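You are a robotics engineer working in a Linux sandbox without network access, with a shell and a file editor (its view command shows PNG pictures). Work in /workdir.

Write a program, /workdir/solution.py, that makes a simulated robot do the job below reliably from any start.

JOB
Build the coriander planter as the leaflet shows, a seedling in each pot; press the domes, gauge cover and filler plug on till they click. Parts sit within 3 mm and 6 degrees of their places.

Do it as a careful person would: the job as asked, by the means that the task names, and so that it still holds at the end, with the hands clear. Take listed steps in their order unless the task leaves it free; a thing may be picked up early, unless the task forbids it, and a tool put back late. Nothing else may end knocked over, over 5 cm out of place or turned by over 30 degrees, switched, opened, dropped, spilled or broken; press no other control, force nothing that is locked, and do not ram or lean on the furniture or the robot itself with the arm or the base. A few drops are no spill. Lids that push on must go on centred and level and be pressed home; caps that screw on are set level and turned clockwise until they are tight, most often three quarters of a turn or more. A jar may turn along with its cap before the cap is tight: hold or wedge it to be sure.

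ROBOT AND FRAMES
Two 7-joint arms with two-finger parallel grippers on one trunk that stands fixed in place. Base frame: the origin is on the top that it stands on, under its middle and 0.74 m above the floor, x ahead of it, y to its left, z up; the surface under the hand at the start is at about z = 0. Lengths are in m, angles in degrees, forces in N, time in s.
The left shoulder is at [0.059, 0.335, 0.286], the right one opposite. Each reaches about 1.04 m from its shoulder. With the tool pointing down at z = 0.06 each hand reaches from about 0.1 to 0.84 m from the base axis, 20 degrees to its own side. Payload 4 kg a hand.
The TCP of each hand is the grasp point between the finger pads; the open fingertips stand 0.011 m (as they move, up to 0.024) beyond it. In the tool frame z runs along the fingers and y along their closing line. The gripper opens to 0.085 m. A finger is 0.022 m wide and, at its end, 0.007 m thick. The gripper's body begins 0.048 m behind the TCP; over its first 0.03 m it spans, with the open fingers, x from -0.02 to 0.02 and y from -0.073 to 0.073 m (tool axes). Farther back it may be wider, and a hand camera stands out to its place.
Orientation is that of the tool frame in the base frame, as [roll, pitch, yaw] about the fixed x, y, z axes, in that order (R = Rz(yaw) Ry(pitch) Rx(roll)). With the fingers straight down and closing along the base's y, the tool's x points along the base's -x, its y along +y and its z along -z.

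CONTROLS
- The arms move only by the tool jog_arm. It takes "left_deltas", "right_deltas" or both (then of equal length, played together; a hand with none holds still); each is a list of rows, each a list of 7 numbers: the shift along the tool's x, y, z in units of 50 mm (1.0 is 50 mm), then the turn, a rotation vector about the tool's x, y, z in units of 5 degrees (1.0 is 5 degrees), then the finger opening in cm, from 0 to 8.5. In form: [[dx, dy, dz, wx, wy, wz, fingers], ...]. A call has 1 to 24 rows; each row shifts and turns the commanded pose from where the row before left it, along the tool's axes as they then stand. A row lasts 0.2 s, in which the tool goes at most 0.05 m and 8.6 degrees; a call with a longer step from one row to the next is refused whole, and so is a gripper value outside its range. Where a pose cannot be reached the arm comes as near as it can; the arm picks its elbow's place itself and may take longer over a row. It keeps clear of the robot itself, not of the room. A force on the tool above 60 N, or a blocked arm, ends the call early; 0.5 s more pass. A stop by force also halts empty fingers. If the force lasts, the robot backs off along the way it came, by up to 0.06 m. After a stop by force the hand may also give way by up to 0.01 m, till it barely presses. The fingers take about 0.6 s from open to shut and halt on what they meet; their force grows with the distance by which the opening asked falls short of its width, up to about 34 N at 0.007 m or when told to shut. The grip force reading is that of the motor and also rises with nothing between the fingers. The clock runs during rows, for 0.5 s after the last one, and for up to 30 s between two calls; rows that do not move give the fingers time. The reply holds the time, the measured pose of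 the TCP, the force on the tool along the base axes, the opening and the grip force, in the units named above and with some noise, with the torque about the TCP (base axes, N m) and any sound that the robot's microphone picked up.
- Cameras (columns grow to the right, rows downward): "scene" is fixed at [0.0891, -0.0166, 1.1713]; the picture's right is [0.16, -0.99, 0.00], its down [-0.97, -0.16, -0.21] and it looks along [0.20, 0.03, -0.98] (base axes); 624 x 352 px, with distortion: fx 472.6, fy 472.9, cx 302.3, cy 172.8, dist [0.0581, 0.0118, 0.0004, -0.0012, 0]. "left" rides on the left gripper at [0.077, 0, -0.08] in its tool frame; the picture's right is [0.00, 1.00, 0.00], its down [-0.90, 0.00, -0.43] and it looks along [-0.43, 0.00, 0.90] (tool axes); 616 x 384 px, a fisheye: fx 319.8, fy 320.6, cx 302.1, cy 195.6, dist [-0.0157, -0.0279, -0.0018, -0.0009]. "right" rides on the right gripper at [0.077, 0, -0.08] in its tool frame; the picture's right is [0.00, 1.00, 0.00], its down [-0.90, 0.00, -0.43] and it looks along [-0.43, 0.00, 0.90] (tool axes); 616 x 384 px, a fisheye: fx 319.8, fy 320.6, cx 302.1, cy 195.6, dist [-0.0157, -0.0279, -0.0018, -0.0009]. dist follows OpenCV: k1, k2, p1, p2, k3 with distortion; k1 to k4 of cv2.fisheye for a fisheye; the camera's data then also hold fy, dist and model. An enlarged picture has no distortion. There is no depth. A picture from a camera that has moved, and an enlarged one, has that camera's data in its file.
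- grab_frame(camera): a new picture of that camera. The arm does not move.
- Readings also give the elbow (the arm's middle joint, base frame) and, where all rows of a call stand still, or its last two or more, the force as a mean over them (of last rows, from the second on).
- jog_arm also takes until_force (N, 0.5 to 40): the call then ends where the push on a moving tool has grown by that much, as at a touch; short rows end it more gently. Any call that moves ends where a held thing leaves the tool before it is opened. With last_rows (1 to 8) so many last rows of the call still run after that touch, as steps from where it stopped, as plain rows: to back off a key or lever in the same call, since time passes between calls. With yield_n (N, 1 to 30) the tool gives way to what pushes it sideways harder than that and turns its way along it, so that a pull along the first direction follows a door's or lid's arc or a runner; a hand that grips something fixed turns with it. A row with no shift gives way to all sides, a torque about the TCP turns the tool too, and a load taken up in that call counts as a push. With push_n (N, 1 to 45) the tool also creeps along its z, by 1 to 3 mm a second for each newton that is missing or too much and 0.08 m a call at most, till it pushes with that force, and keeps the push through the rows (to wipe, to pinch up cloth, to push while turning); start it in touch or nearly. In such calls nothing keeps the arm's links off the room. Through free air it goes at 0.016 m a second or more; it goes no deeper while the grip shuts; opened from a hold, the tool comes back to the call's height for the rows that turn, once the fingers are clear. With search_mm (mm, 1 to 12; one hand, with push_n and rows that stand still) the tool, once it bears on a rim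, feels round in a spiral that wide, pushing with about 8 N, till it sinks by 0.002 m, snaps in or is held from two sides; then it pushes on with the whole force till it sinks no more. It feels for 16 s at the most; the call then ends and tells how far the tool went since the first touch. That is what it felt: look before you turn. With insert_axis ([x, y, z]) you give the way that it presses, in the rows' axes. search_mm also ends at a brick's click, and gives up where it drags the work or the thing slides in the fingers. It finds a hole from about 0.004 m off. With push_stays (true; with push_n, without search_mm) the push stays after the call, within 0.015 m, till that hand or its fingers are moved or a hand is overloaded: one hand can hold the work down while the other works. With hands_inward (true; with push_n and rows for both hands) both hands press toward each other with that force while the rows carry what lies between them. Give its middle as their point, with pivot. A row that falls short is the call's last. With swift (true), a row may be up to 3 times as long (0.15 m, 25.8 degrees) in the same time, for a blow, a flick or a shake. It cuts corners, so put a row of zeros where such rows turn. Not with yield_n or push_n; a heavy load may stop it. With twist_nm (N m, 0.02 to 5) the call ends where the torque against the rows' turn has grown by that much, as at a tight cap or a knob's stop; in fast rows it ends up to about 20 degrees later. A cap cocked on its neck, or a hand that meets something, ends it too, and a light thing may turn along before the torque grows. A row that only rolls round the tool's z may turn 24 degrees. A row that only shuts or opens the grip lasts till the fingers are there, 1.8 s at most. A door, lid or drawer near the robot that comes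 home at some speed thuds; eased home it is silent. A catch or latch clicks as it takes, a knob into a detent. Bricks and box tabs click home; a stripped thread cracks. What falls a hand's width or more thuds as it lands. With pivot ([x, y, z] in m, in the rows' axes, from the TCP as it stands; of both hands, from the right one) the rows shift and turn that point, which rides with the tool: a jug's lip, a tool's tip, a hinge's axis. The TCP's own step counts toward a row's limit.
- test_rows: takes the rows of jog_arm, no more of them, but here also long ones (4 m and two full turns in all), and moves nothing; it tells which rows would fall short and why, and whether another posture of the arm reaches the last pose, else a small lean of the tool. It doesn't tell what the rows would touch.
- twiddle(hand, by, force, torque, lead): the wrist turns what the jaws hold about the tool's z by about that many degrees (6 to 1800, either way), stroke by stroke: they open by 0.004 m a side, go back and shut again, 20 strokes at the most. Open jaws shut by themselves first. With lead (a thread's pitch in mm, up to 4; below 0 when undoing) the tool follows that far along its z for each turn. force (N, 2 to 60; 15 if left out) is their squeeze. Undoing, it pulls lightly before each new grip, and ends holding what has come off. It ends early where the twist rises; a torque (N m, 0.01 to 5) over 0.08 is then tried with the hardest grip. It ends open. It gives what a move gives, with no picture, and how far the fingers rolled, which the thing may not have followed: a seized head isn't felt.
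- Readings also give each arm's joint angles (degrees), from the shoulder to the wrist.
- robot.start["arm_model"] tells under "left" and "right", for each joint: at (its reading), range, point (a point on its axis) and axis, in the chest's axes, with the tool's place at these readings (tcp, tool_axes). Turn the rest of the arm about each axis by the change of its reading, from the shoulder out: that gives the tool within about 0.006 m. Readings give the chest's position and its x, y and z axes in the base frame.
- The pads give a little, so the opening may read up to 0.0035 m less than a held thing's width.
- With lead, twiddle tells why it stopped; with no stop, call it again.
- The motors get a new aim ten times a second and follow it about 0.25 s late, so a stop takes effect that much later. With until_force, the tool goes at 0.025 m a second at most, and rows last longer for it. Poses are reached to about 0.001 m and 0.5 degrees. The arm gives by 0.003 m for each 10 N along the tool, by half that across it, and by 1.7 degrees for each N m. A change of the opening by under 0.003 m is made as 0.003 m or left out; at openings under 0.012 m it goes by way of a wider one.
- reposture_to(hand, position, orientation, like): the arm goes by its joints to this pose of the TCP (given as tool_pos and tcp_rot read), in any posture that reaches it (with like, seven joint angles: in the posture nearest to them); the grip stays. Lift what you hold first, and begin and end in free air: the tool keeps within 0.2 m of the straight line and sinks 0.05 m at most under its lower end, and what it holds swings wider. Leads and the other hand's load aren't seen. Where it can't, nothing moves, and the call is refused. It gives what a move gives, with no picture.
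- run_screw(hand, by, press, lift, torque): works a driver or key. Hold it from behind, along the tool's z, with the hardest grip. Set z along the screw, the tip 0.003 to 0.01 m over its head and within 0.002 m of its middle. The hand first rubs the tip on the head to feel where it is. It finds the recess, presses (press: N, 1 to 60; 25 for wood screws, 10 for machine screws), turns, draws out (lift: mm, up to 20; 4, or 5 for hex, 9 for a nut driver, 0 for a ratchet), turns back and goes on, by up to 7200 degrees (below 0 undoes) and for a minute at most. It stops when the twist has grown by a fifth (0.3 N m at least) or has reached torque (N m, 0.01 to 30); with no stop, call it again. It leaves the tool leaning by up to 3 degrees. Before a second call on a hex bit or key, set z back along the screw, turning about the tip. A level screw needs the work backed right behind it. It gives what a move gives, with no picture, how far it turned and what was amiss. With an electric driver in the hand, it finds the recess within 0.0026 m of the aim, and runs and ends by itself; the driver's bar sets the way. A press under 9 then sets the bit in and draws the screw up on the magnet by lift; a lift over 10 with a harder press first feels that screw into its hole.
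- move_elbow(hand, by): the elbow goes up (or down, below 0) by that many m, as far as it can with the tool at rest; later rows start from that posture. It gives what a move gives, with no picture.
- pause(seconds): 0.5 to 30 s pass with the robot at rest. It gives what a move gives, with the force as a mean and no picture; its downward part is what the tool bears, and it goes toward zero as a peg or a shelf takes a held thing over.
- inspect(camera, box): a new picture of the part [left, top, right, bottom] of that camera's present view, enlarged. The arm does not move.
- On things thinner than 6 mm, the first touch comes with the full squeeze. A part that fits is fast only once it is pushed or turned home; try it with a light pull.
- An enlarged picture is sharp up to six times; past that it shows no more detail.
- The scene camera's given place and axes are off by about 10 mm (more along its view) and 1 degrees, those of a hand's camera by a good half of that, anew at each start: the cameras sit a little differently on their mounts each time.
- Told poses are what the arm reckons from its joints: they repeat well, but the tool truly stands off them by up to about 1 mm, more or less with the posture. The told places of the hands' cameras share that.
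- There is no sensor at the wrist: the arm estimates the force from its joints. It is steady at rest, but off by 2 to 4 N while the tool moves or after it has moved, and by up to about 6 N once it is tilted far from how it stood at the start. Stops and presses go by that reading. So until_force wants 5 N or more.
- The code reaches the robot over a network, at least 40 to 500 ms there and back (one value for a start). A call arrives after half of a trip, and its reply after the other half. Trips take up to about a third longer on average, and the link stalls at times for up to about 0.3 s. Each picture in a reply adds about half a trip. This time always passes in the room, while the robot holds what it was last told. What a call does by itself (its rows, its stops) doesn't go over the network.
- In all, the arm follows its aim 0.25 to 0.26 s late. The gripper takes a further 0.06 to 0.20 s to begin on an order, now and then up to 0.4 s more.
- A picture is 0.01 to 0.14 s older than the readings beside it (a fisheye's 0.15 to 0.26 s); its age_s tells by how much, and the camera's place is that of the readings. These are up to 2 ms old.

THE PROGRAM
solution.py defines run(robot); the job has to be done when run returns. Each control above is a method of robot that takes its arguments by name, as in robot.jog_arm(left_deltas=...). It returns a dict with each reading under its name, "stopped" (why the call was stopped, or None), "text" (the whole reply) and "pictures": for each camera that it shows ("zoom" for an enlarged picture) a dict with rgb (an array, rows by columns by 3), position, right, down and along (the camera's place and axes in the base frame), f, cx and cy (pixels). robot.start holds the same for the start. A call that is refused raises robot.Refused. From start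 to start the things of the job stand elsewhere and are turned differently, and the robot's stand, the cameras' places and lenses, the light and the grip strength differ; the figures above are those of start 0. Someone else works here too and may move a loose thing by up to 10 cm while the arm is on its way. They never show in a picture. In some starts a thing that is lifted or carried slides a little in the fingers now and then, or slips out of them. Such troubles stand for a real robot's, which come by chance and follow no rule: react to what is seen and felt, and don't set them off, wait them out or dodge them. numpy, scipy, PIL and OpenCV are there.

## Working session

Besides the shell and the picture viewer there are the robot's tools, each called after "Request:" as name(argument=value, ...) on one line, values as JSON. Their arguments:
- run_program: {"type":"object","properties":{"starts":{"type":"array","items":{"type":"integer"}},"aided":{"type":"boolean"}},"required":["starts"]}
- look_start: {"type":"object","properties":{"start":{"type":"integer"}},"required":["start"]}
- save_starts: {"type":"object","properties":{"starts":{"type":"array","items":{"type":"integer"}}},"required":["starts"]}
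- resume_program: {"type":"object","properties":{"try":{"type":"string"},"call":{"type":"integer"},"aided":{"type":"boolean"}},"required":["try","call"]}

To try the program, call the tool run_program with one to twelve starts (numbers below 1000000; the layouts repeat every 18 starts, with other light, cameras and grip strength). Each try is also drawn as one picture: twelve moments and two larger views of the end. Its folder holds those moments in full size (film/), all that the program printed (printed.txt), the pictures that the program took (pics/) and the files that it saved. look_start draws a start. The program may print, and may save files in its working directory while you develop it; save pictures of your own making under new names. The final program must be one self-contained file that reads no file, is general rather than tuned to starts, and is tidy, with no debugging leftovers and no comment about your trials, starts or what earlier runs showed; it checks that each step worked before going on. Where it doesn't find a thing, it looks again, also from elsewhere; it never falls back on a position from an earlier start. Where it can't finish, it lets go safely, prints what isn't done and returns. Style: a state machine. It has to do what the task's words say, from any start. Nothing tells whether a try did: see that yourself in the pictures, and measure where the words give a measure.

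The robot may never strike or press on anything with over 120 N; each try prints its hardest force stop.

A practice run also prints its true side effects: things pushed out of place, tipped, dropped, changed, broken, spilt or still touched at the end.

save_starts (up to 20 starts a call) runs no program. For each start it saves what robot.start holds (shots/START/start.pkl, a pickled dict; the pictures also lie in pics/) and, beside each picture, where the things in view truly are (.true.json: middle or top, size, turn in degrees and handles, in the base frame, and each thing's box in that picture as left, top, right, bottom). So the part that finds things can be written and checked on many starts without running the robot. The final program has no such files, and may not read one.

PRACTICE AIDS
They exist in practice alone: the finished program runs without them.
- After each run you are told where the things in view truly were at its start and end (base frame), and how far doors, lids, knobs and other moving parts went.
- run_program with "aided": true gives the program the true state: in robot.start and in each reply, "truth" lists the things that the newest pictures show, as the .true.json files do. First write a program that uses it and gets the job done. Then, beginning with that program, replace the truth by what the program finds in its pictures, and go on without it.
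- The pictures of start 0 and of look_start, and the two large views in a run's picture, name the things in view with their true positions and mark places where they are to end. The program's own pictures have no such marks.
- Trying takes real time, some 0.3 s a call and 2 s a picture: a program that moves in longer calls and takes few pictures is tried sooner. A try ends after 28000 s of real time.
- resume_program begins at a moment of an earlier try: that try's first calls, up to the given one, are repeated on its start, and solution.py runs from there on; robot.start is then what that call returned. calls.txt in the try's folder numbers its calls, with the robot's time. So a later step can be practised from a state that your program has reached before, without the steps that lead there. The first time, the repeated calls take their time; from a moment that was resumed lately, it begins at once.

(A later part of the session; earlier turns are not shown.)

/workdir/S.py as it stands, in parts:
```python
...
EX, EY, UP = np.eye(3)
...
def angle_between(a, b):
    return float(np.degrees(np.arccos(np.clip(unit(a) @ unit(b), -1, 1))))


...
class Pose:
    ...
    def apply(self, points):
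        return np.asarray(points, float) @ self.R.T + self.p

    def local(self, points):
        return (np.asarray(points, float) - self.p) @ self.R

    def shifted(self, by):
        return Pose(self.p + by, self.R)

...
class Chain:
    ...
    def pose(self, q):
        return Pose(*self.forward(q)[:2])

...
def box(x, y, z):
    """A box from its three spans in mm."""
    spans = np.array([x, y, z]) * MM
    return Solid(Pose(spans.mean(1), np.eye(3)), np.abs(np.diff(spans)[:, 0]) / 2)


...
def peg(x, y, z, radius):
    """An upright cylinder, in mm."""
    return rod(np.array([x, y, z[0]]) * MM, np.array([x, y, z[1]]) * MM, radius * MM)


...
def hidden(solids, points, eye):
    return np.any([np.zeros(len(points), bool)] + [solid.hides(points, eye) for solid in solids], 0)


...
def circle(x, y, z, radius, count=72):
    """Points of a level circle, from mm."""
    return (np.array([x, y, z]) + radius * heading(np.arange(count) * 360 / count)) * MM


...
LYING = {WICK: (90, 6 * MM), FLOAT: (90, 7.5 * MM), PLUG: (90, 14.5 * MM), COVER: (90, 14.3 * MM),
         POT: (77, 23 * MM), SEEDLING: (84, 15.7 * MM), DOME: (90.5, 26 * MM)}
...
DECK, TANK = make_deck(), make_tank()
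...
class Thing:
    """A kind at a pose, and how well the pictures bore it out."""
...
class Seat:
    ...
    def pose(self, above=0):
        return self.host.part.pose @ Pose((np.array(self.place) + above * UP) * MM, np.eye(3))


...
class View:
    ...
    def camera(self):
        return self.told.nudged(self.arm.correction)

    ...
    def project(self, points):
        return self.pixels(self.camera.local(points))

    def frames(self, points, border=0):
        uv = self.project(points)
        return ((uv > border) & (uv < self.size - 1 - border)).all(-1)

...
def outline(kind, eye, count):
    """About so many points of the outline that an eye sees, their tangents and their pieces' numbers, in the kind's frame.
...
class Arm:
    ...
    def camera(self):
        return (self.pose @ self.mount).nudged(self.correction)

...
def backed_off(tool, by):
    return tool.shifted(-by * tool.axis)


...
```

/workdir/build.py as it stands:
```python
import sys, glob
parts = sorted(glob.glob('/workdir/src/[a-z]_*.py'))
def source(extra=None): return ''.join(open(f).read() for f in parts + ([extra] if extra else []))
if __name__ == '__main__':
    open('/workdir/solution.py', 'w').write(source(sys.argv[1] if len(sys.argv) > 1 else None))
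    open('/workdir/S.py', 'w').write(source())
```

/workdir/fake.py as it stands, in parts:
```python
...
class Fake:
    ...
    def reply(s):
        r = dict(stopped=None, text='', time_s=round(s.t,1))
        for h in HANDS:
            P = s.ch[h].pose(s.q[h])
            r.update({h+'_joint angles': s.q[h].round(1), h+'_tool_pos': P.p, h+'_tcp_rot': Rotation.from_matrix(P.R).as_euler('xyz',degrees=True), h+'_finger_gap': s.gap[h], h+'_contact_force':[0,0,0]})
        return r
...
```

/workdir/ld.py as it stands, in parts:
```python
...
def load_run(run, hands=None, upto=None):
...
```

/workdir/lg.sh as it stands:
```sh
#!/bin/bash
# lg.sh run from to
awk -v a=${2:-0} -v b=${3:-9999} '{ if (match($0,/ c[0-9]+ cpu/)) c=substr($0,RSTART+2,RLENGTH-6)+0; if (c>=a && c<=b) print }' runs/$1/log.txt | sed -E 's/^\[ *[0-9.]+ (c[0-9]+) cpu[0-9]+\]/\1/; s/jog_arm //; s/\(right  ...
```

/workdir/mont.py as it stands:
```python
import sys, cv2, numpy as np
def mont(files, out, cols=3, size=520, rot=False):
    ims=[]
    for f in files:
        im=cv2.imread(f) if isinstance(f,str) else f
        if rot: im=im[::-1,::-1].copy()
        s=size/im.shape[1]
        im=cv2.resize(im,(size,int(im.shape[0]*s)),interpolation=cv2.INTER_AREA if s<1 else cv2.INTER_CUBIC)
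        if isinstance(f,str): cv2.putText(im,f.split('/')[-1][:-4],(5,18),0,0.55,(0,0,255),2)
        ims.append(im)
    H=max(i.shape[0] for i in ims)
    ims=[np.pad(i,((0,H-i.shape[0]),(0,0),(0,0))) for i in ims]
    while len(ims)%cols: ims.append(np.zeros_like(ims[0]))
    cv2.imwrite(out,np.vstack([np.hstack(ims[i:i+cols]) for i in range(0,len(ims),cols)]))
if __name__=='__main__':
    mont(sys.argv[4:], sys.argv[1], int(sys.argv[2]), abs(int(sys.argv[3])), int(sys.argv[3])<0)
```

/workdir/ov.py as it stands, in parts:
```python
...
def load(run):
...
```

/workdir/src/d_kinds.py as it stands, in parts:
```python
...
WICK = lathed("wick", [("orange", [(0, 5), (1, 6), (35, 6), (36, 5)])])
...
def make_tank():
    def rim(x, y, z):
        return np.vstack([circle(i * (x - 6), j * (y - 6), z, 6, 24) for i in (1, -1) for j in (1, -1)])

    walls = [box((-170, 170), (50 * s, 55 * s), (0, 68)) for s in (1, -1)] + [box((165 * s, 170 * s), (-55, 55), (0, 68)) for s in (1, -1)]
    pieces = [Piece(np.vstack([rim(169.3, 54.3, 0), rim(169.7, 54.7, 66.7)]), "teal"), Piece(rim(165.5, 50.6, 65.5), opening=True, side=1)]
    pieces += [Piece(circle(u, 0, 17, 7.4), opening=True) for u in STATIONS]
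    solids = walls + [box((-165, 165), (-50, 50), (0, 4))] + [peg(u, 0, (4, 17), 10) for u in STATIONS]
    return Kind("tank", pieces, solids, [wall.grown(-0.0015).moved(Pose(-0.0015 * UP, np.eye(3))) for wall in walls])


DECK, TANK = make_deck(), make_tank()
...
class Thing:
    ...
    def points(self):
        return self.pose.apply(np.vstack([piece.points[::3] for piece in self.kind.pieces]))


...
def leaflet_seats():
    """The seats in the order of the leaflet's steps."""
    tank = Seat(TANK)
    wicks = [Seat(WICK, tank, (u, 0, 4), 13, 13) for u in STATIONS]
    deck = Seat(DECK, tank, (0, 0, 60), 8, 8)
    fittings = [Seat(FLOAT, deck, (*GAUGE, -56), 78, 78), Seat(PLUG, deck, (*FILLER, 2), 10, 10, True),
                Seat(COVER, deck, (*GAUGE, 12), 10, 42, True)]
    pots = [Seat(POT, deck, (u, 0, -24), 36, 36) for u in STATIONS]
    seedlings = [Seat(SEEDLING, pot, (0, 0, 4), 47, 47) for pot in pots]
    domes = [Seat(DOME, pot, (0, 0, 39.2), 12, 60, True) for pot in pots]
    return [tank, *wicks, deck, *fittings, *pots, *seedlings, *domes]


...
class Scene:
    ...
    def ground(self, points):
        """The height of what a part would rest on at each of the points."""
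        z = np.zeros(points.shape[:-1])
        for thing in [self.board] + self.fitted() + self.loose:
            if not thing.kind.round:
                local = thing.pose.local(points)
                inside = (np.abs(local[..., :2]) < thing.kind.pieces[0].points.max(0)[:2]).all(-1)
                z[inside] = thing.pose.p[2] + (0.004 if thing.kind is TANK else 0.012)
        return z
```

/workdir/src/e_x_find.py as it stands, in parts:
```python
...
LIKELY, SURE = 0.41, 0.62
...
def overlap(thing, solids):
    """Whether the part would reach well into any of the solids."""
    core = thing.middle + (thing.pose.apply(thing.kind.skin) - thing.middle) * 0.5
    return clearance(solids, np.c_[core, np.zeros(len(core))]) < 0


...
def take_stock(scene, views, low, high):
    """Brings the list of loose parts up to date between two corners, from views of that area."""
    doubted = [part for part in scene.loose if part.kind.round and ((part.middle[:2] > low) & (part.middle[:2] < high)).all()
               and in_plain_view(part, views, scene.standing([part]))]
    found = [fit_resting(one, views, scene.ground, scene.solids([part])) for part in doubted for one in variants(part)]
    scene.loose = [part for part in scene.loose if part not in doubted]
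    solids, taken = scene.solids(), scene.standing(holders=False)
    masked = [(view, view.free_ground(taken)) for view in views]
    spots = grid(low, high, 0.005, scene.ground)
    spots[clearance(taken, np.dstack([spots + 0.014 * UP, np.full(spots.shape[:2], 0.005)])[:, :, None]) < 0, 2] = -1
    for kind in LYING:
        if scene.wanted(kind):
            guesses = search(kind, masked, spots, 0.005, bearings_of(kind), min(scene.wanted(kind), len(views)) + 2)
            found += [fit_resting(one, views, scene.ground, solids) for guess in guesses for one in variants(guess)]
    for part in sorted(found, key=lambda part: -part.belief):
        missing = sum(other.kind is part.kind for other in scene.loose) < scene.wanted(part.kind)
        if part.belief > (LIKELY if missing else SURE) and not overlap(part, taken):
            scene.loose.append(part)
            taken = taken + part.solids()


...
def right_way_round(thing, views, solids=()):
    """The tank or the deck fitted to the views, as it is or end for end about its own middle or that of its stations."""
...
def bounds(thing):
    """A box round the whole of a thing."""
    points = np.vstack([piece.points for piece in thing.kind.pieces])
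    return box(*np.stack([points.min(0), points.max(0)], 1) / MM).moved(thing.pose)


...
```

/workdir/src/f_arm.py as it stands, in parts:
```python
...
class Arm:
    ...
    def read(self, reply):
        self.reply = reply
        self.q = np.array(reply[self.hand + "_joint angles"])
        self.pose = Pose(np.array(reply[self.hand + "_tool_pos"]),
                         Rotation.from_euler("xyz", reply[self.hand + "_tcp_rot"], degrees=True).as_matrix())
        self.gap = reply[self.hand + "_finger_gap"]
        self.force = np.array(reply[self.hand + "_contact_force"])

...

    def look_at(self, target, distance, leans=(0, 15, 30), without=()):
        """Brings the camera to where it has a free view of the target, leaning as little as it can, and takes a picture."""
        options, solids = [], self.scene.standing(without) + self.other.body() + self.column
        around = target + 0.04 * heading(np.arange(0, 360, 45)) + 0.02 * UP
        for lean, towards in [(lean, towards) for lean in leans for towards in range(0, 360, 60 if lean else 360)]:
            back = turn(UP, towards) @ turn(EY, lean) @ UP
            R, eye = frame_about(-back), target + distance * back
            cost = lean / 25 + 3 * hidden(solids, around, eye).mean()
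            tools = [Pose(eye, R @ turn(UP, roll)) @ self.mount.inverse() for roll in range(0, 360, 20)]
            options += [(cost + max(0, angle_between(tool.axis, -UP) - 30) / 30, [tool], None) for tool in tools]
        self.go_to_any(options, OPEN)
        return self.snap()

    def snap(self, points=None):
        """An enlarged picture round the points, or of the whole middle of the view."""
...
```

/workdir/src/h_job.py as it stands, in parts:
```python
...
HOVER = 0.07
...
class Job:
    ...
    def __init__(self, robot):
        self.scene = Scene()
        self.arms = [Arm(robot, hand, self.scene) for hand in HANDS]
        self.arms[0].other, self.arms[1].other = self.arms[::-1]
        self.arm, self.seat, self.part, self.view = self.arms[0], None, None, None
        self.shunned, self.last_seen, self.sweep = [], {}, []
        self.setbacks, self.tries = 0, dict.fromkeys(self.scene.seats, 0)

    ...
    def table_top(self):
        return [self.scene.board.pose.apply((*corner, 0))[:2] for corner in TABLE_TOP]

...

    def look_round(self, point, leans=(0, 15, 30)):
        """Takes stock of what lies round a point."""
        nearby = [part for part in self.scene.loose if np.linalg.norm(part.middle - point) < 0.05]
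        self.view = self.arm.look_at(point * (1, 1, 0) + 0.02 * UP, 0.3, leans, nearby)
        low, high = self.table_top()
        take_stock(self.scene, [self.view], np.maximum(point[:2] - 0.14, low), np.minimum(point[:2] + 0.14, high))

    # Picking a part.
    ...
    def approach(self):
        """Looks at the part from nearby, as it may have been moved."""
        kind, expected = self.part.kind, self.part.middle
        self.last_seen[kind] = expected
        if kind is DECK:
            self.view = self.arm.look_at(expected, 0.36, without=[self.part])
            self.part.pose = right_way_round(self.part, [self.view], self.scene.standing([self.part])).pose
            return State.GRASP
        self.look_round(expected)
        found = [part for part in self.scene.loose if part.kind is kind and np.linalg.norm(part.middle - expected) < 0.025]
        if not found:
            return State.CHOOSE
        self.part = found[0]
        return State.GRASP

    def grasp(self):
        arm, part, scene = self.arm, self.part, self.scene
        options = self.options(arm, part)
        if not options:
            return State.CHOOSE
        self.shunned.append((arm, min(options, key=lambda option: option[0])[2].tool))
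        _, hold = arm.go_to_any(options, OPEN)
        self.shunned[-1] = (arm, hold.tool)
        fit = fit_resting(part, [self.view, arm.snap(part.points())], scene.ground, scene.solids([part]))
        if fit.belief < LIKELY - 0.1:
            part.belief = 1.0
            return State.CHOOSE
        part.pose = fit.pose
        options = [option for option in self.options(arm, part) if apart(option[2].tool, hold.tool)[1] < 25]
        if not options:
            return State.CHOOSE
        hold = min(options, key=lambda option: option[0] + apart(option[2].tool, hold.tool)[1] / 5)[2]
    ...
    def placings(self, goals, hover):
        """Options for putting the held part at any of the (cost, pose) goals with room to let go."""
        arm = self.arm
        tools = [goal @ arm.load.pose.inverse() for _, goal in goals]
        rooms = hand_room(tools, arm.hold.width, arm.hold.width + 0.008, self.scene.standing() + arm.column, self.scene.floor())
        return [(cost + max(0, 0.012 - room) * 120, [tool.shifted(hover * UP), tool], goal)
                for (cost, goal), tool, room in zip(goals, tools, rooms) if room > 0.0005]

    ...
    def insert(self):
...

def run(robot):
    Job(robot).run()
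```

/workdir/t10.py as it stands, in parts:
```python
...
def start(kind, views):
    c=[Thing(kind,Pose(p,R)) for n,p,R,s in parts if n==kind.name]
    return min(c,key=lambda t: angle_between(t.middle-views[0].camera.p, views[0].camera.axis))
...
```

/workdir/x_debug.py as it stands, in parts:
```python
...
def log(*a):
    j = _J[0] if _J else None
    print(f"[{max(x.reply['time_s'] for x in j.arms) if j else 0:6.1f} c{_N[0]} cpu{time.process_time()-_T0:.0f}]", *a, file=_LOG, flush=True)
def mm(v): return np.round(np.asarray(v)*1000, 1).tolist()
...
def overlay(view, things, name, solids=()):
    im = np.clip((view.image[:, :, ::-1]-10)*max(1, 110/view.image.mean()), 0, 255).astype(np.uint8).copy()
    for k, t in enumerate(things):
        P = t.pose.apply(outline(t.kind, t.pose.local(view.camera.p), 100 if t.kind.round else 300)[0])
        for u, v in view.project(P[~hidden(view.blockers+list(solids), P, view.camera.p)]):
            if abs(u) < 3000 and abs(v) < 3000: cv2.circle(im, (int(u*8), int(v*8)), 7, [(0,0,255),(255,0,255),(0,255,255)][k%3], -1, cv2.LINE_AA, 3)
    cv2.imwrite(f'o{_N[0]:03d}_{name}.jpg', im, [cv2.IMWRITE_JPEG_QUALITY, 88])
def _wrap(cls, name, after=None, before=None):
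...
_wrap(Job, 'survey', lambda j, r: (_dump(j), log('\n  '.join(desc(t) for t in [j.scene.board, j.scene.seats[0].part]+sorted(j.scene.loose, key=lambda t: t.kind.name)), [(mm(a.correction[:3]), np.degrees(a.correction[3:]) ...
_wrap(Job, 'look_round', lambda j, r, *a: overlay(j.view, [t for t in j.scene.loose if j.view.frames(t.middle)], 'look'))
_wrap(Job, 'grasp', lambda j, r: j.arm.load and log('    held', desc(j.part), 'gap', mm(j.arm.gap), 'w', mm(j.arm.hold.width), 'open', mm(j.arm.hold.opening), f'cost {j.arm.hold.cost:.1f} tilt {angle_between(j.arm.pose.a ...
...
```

```bash
cd /workdir && ./lg.sh 012_start18 38 48; ./lg.sh 012_start25 58 76;  ./lg.sh 012_start22 94 104
```

```text
c38 board@[357, 15, 6] ax[0.0, 0.0, 1.0] b0.00
 tank@[290, 16, 45] ax[0.0, -0.0, 1.0] b0.54
 deck@[438, 49, 28] ax[0.0, -0.0, 1.0] b0.92
 dome@[521, -403, 36] ax[-0.94, 0.35, 0.01] b0.89
 dome@[483, -235, 50] ax[0.0, 0.0, 1.0] b0.87
 dome@[196, -298, 38] ax[-0.23, 0.97, -0.03] b0.74
 dome@[302, 136, 42] ax[-0.01, 1.0, 0.02] b0.42
 filler plug@[249, -198, 24] ax[-0.0, 0.0, 1.0] b0.72
 float@[270, -368, 67] ax[0.0, -0.0, 1.0] b0.60
 gauge cover@[375, -487, 14] ax[-0.86, -0.52, 0.01] b0.72
 pot@[194, 265, 37] ax[-0.0, 0.0, 1.0] b0.96
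 pot@[478, 296, 37] ax[-0.0, -0.0, 1.0] b0.95
 pot@[309, 497, 22] ax[0.03, 0.97, 0.24] b0.94
 pot@[471, 494, 22] ax[-0.02, 0.97, 0.23] b0.94
 seedling@[322, 310, 40] ax[-0.0, 0.0, 1.0] b0.97
 seedling@[210, 356, 39] ax[-0.0, 0.0, 1.0] b0.96
 seedling@[386, 342, 40] ax[-0.0, 0.0, 1.0] b0.95
 seedling@[377, 455, 28] ax[-0.0, 0.0, 1.0] b0.85
 wick@[370, -239, 30] ax[0.0, 0.0, 1.0] b0.97
 wick@[425, -226, 30] ax[0.0, 0.0, 1.0] b0.96
 wick@[329, -268, 30] ax[0.0, -0.0, 1.0] b0.95
 wick@[226, -238, 30] ax[0.0, -0.0, 1.0] b0.94 [([-1.3, 6.1, 9.8], [-0.03, 0.07, 0.1]), ([3.7, 2.5, -4.1], [-0.21, 0.26, -0.02])]
c38 CHOOSE right 
c38 APPROACH right wick@[370, -239, 30] ax[0.0, 0.0, 1.0] b0.97
c40 GRASP right wick@[370, -238, 30] ax[-0.0, 0.0, 1.0] b0.66
c45 {'until_force': 9} [371.7, -238.0, 56.4] F [-1.1, 0.0, 2.8] gap 0.0283 
c47 held wick@[371, -238, 30] ax[0.0, 0.0, 1.0] b0.66 gap 11.9 w 12.0 open 28.0 cost 0.0 tilt 0 slant 0 foot [0.0, 0.0, 45.5] ax [ 0. 0. -1.]
c47 CARRY right 
c47 SETBACK carry the right arm finds no clear way
c47 RECOVER right 
c48 RESET right 
c58 check [0.0, -0.1, -0.0] tilt 0.3 b0.48
c58 CHOOSE right 
c58 APPROACH right deck@[424, -55, 28] ax[-0.0, -0.0, 1.0] b0.94
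c60 GRASP right deck@[423, -55, 28] ax[-0.0, -0.0, 1.0] b0.94
c65 {'until_force': 9} [425.4, -15.4, 39.3] F [0.8, -0.1, -0.7] gap 0.0425 
c66 SETBACK grasp the fingers missed the deck
c66 SETBACK grasp the fingers missed the deck
c66 RECOVER right 
c68 CHOOSE right 
c68 APPROACH right deck@[424, -55, 28] ax[-0.0, -0.0, 1.0] b0.94
c70 GRASP right deck@[423, -54, 28] ax[-0.0, -0.0, 1.0] b0.94
c75 {'until_force': 9} [422.3, -81.0, 39.4] F [2.1, -0.2, -2.2] gap 0.0429 
c76 SETBACK grasp the fingers missed the deck
c76 SETBACK grasp the fingers missed the deck
c76 RECOVER right 
c94 {'until_force': 6} [314.6, -220.5, 124.2] F [-1.9, 1.9, 3.0] gap 0.0149 stopped in row 7 : touch 
c94 let go [313.4, -219.0, 17.8] rel seat [-1.1, -0.8, 1.7]
c96 VERIFY right 
c97 check [0.0, -0.1, -0.3] tilt 0.5 b0.64
c97 CHOOSE right 
c97 APPROACH right filler plug@[359, -493, 24] ax[-0.0, 0.0, 1.0] b0.80
c99 GRASP right filler plug@[358, -493, 24] ax[0.0, -0.0, -1.0] b0.77
c99 CHOOSE right 
c99 APPROACH right wick@[306, -441, 30] ax[0.0, -0.0, 1.0] b0.93
c101 CHOOSE right 
c101 APPROACH right filler plug@[359, -493, 24] ax[-0.0, 0.0, 1.0] b0.80
c103 GRASP right filler plug@[358, -493, 24] ax[0.0, -0.0, -1.0] b0.68
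c103 CHOOSE right 
c103 APPROACH right wick@[306, -441, 30] ax[0.0, -0.0, 1.0] b0.93
```

```bash
cd /workdir && ./lg.sh 012_start21 96 140; ./lg.sh 012_start24 96 130 | grep -v -e RECOVER -e CHOOSE; python3 - <<'E'
import pickle
for m in pickle.load(open('runs/012_start25/views.pkl','rb'))[20:30]: print(m['call'], m['gap'], m['state'])
E
cat > crop.py <<'E'
"""crop.py out run:call:kind ... : enlarged crops round the scene's parts of a kind"""
from ld import *
import sys
KINDS={k.name:k for k in list(LYING)+[DECK]}
def things(m): return [Thing(KINDS[n],Pose(p,R),b) for n,p,R,b in m['scene']['loose']] if m['scene'] else []
def crop(v, t, half=0.04, size=360, dots=()):
    uv = v.project(t.middle); r = half*v.f/np.linalg.norm(t.middle-v.camera.p); s = size/2/r
    M = np.array([[s,0,size/2-s*uv[0]],[0,s,size/2-s*uv[1]]])
    im = cv2.warpAffine(v.rgb[:,:,::-1].astype(np.float32), M, (size,size), flags=cv2.INTER_CUBIC); im = np.clip(im*max(1,110/im.mean()),0,255).astype(np.uint8)
    for k,d in enumerate(dots):
        P = d.pose.apply(outline(d.kind, d.pose.local(v.camera.p), 70)[0])
        for u in v.project(P)@M[:,:2].T+M[:,2]: cv2.circle(im,(int(u[0]*8),int(u[1]*8)),8,[(0,0,255),(255,0,255),(0,255,255)][k%3],-1,cv2.LINE_AA,3)
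    return im
if __name__=='__main__':
    ims=[]
    for a in sys.argv[2:]:
        run,calls,kind = a.split(':'); job,arms,views = load_run(run)
        for v in views:
            if str(v.meta['call']) in calls.split(','):
                v.arm.correction = v.meta['cor']
                for t in things(v.meta):
                    if kind in t.kind.name and v.frames(t.middle): ims += [crop(v,t), crop(v,t,dots=[t])]
    mont(ims, sys.argv[1], 4, 360)
E
timeout 100 python3 crop.py /tmp/m.png 012_start19:100:plug 012_start22:99,103:plug 012_start24:99:plug 012_start21:99,101:plug
```

```text
c96 {'until_force': 6} [315.1, -119.3, 123.3] F [-0.7, -2.3, -0.4] gap 0.0147 stopped in row 8 : touch 
c96 let go [314.7, -120.2, 17.3] rel seat [0.1, -0.1, 1.2]
c98 VERIFY right 
c99 check [0.2, -0.1, -0.2] tilt 0.2 b0.53
c99 CHOOSE right 
c100 APPROACH left filler plug@[249, -324, 24] ax[0.0, 0.0, 1.0] b0.44
c103 GRASP left filler plug@[250, -328, 24] ax[0.0, 0.0, -1.0] b0.72
c103 CHOOSE left 
c103 APPROACH left wick@[175, -361, 18] ax[0.0, 0.0, 1.0] b0.93
c105 GRASP left wick@[175, -361, 18] ax[0.0, 0.0, 1.0] b0.93
c107 reposture_to {'hand': 'left'} [208.3, -327.1, 249.3] F [-1.8, 1.6, -2.2] gap 0.0853 
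c112 {'until_force': 9} [178.0, -355.8, 35.9] F [-2.3, 1.2, 1.7] gap 0.0275 
c114 held wick@[174, -361, 18] ax[-0.0, 0.0, 1.0] b0.93 gap 11.5 w 12.0 open 28.0 cost 4.0 tilt 35 slant 35 foot [-13.8, 0.0, 33.2] ax [ 0.574 0. -0.819]
c114 RESET left 
c116 in hand foot [-12.7, 0.4, 33.9] ax [ 0.576 0. -0.817] b0.93
c118 {'until_force': 5} [258.1, -215.3, 46.0] F [-2.2, -1.7, 2.5] gap 0.0115 
c118 let go [249.6, -211.6, 11.0] rel seat [91.1, -17.7, -63.1]
c120 {} [288.5, -225.1, 90.6] F [-2.4, -0.1, -1.3] gap 0.0225 left hand out of reach, approached as far as the arm can: row 5 (row 5: joint 6 at its end (1 is at the shoulder); short by 0.012 m and 0.
c120 SETBACK reset the left arm stopped on its way (it fell short)
c120 RECOVER left 
c122 {} [289.2, -225.4, 92.3] F [-2.3, -0.5, -1.2] gap 0.0345 left hand out of reach, approached as far as the arm can: row 1 (row 1: joint 6 at its end (1 is at the shoulder); short by 0.011 m and 0.
c122 CHOOSE left 
c122 APPROACH left filler plug@[249, -326, 24] ax[-0.0, 0.0, 1.0] b0.54
c122 SETBACK approach the left arm finds no clear way
c122 RECOVER left 
c124 {} [290.3, -225.1, 94.6] F [-2.3, -0.2, -1.4] gap 0.0465 left hand out of reach, approached as far as the arm can: row 1 (row 1: joint 6 at its end (1 is at the shoulder); short by 0.011 m and 0.
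c124 CHOOSE left 
c124 APPROACH left filler plug@[249, -326, 24] ax[-0.0, 0.0, 1.0] b0.54
c124 SETBACK approach the left arm finds no clear way
c124 RECOVER left 
c126 {} [291.6, -224.4, 95.8] F [-2.5, 1.0, -0.6] gap 0.0585 left hand out of reach, approached as far as the arm can: row 1 (row 1: joint 6 at its end (1 is at the shoulder); short by 0.011 m and 0.0
c126 CHOOSE left 
c126 APPROACH left filler plug@[249, -326, 24] ax[-0.0, 0.0, 1.0] b0.54
c127 {} [290.2, -223.7, 115.2] F [-1.1, 0.4, 0.0] gap 0.0853 left hand out of reach, approached as far as the arm can: row 1 (row 1: joint 6 at its end (1 is at the shoulder); short by 0.02 m and 0.0 
c127 SETBACK approach the left arm stopped on its way (it fell short)
c127 RECOVER left 
c129 {} [292.3, -222.9, 118.7] F [-1.8, -0.2, -1.0] gap 0.0853 left hand out of reach, approached as far as the arm can: row 1 (row 1: joint 6 at its end (1 is at the shoulder); short by 0.009 m and 0
c129 CHOOSE left 
c129 APPROACH left filler plug@[249, -326, 24] ax[-0.0, 0.0, 1.0] b0.54
c131 GRASP left filler plug@[249, -327, 24] ax[0.0, -0.0, -1.0] b0.77
c131 CHOOSE left 
c132 END setbacks 4
c96 VERIFY right 
c97 check [0.2, 0.1, -0.1] tilt 0.4 b0.59
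c97 APPROACH right filler plug@[411, -442, 24] ax[-0.0, -0.0, 1.0] b0.79
c99 GRASP right filler plug@[411, -442, 24] ax[0.0, -0.0, -1.0] b0.77
c99 APPROACH right dome@[416, -370, 39] ax[0.53, -0.85, -0.02] b0.84
c101 GRASP right dome@[416, -369, 38] ax[0.52, -0.85, -0.01] b0.89
c106 {'until_force': 9} [424.9, -382.1, 44.0] F [-1.9, -0.2, -0.2] gap 0.059 
c108 held dome@[417, -369, 38] ax[0.52, -0.85, -0.02] b0.89 gap 51.8 w 53.0 open 59.0 cost 5.6 tilt 36 slant 55 foot [39.3, 0.0, 37.1] ax [-0.819 0. -0.574]
c108 RESET right 
c110 in hand foot [37.5, 0.2, 44.3] ax [-0.806 -0.003 -0.593] b0.60
c112 {'until_force': 5} [447.6, -221.2, 66.0] F [0.4, -0.2, 0.8] gap 0.0518 
c112 let go [449.9, -234.4, 9.5] rel seat [15.0, 183.0, -64.6]
c114 APPROACH right filler plug@[411, -442, 24] ax[0.0, 0.0, 1.0] b0.73
c117 GRASP right filler plug@[411, -441, 24] ax[0.0, -0.0, -1.0] b0.72
c117 SETBACK choose no filler plug can be taken
c119 SETBACK choose no filler plug can be taken
c121 SETBACK choose no filler plug can be taken
c124 END setbacks 3
50 0.0121 CARRY
51 0.0121 CARRY
53 0.0121 INSERT
58 0.0235 VERIFY
60 0.0851 APPROACH
62 0.0851 GRASP
70 0.0851 APPROACH
72 0.0851 GRASP
80 0.0851 APPROACH
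82 0.0851 GRASP
```

View /tmp/m.png

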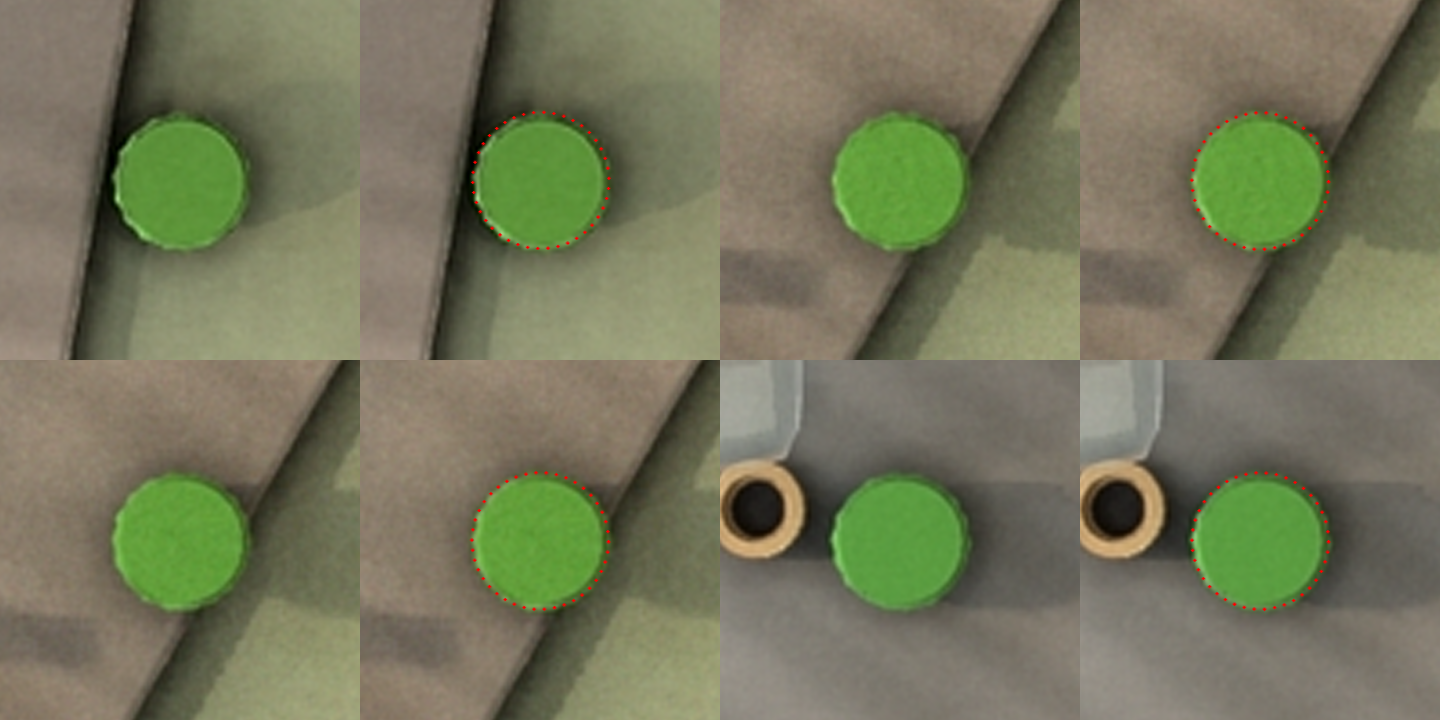

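```bash
cd /workdir && ls runs/012_start25/film | head -20; ls runs/012_start25/pics | sed -n '/06[0-9]/p' | tr '\n' ' '; python3 - <<'E'
import pickle
s=pickle.load(open('shots/7/start.pkl','rb')); print(s['arm_model']['left']['range'])
E
python3 mont.py /tmp/m.png 3 520 $(ls runs/012_start25/pics/*zoom.png | sed -n '25,28p') $(ls runs/012_start25/film/*.png | sed -n '8,9p')
```

```text
00_0s.png
01_11s.png
02_33s.png
03_45s.png
04_64s.png
05_101s.png
06_122s.png
07_138s.png
08_166s.png
09_185s.png
10_219s.png
11_240s.png
065_zoom.json 065_zoom.png 066_zoom.json 066_zoom.png 068_zoom.json 068_zoom.png [[-175.0, 175.0], [-126.0, 126.0], [-175.0, 175.0], [2.0, 145.0], [-175.0, 175.0], [-117.0, 117.0], [-175.0, 175.0]]
```

View /tmp/m.png

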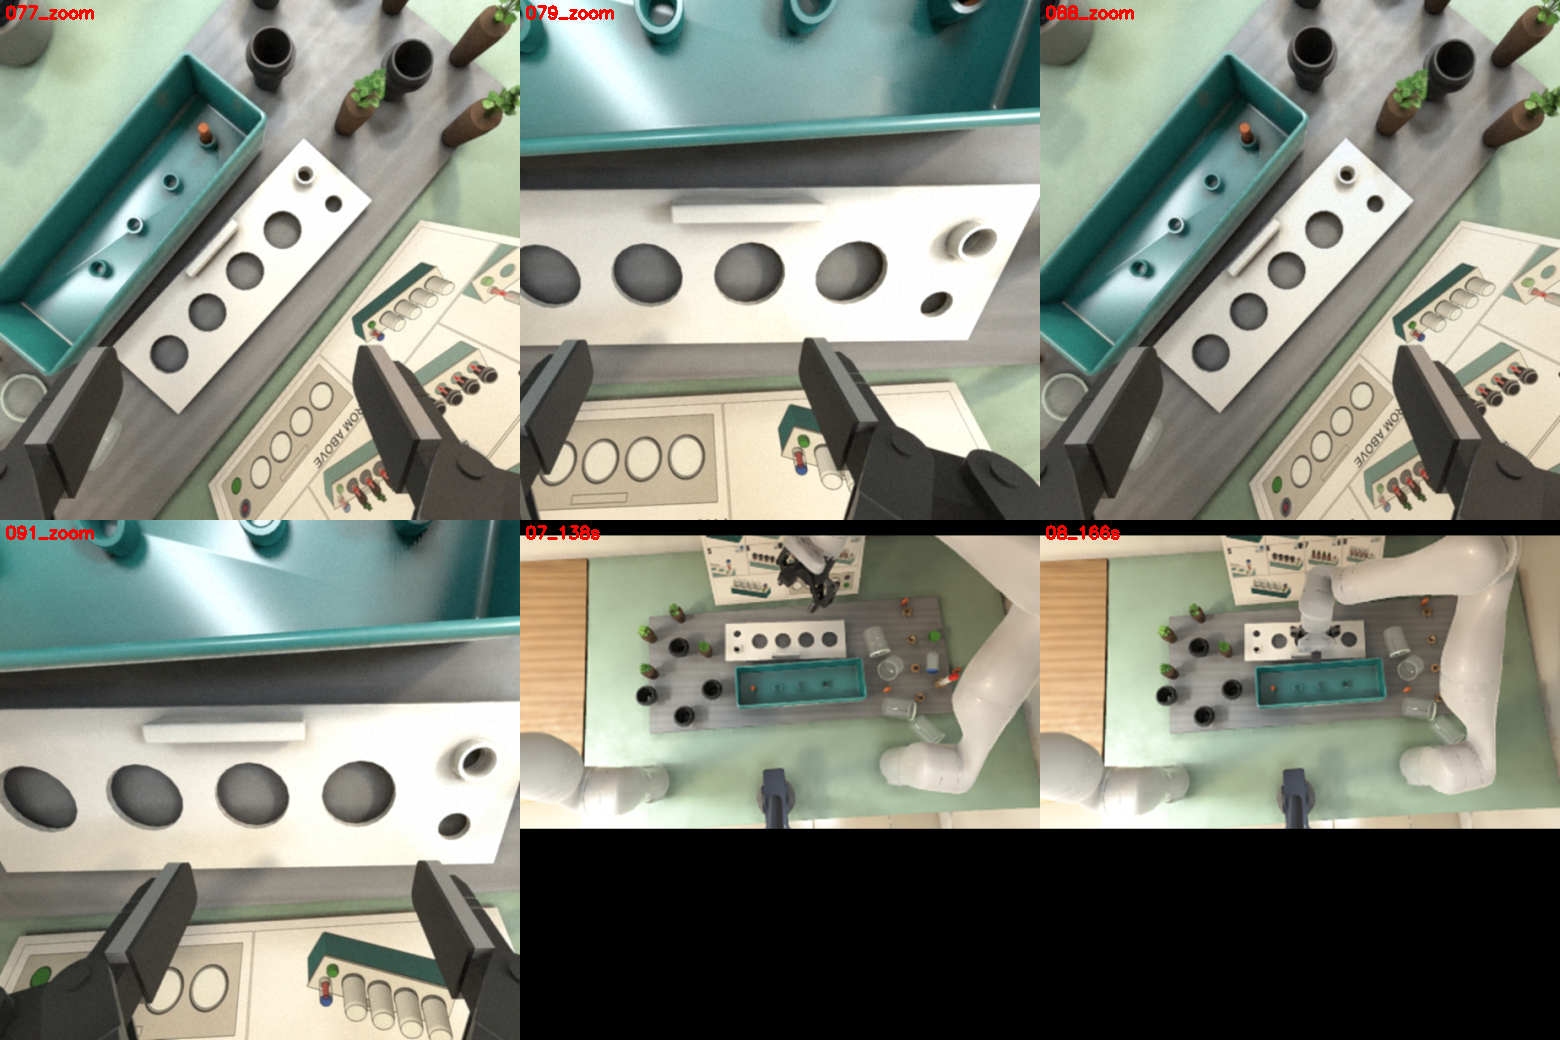

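```bash
cd /workdir && python3 - <<'E'
def sub(p, *pairs):
    s=open(p).read()
    for a,b in pairs:
        assert a in s, (p,a)
        s=s.replace(a,b)
    open(p,'w').write(s)
open('ed.py','w').write('''def sub(p, *pairs):
    s=open(p).read()
    for a,b in pairs:
        assert a in s, (p,a)
        s=s.replace(a,b)
    open(p,'w').write(s)
''')
sub('src/d_kinds.py', ("(-170, 170), (50 * s, 55 * s), (0, 68))","(-170, 170), (50 * s, 55 * s), (0, 70))"), ("(-55, 55), (0, 68))","(-55, 55), (0, 70))"),
 ("[box((-165, 165), (-50, 50), (0, 4))] + [peg(u, 0, (4, 17), 10)","[box((-165, 165), (-50, 50), (0, 6))] + [peg(u, 0, (6, 17), 10)"),
 ("Pose(-0.0015 * UP, np.eye(3))","Pose(-0.0035 * UP, np.eye(3))"),
 ("(u, 0, 4), 13, 13)","(u, 0, 6), 11, 11)"), ("(0, 0, 60), 8, 8)","(0, 0, 62), 8, 8)"), ("(0.004 if thing.kind is TANK","(0.006 if thing.kind is TANK"))
sub('src/e_x_find.py', ("""        if part.belief > (LIKELY if missing else SURE) and not overlap(part, taken):""",
"""        barred = [bounds(scene.seats[0].part)] * (part.kind is not WICK)
        if part.belief > (LIKELY if missing else SURE) and not overlap(part, taken + barred):"""))
sub('src/f_arm.py', ('''    def look_at(self, target, distance, leans=(0, 15, 30), without=()):
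        """Brings the camera to where it has a free view of the target, leaning as little as it can, and takes a picture."""''',
'''    def look_at(self, target, distance, leans=(0, 15, 30), without=(), unlike=()):
        """Takes a picture from where the target lies open, leaning as little as it can, and from another side than the given views."""'''),
("""            cost = lean / 25 + 3 * hidden(solids, around, eye).mean()
""","""            cost = lean / 25 + 3 * hidden(solids, around, eye).mean()
            cost += sum(max(0, 28 - angle_between(back, view.camera.p - target)) / 5 for view in unlike)
"""))
sub('src/h_job.py', ('''    def look_round(self, point, leans=(0, 15, 30)):
        """Takes stock of what lies round a point."""
        nearby = [part for part in self.scene.loose if np.linalg.norm(part.middle - point) < 0.05]
        self.view = self.arm.look_at(point * (1, 1, 0) + 0.02 * UP, 0.3, leans, nearby)
        low, high = self.table_top()
        take_stock(self.scene, [self.view], np.maximum(point[:2] - 0.14, low), np.minimum(point[:2] + 0.14, high))
''','''    def look_round(self, point):
        """Takes stock of what lies round a point, from two sides."""
        nearby = [part for part in self.scene.loose if np.linalg.norm(part.middle - point) < 0.05]
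        self.views = []
        for leans in ((15, 30), (0, 15, 30)):
            self.views.append(self.arm.look_at(point * (1, 1, 0) + 0.02 * UP, 0.3, leans, nearby, self.views))
        low, high = self.table_top()
        take_stock(self.scene, self.views, np.maximum(point[:2] - 0.14, low), np.minimum(point[:2] + 0.14, high))
'''), ("self.seat, self.part, self.view = self.arms[0], None, None, None","self.seat, self.part, self.views = self.arms[0], None, None, []"),
("""            self.view = self.arm.look_at(expected, 0.36, without=[self.part])
            self.part.pose = right_way_round(self.part, [self.view],""","""            self.views = [self.arm.look_at(expected, 0.36, without=[self.part])]
            self.part.pose = right_way_round(self.part, self.views,"""),
("[self.view, arm.snap(part.points())]","self.views + [arm.snap(part.points())]"),
("[tool.shifted(hover * UP), tool], goal)","[tool.shifted(hover * UP), tool, backed_off(tool, HOVER)], goal)"))
sub('x_debug.py', ("overlay(j.view, [t for t in j.scene.loose if j.view.frames(t.middle)], 'look')","overlay(j.views[0], [t for t in j.scene.loose if j.views[0].frames(t.middle)], 'look')"),
 ("def run(robot):\n    j = Job","_wrap(Arm, 'fingers', lambda a, r, o: o == 0 and log('    shut', mm(a.gap), a.reply[a.hand+'_gripper_force']))\ndef run(robot):\n    j = Job"))
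E
python3 build.py x_debug.py && cd /tmp && timeout 20 python3 -c "
import sys; sys.path.insert(0,'/workdir'); import solution; print('ok')"
```

```text
ok
```

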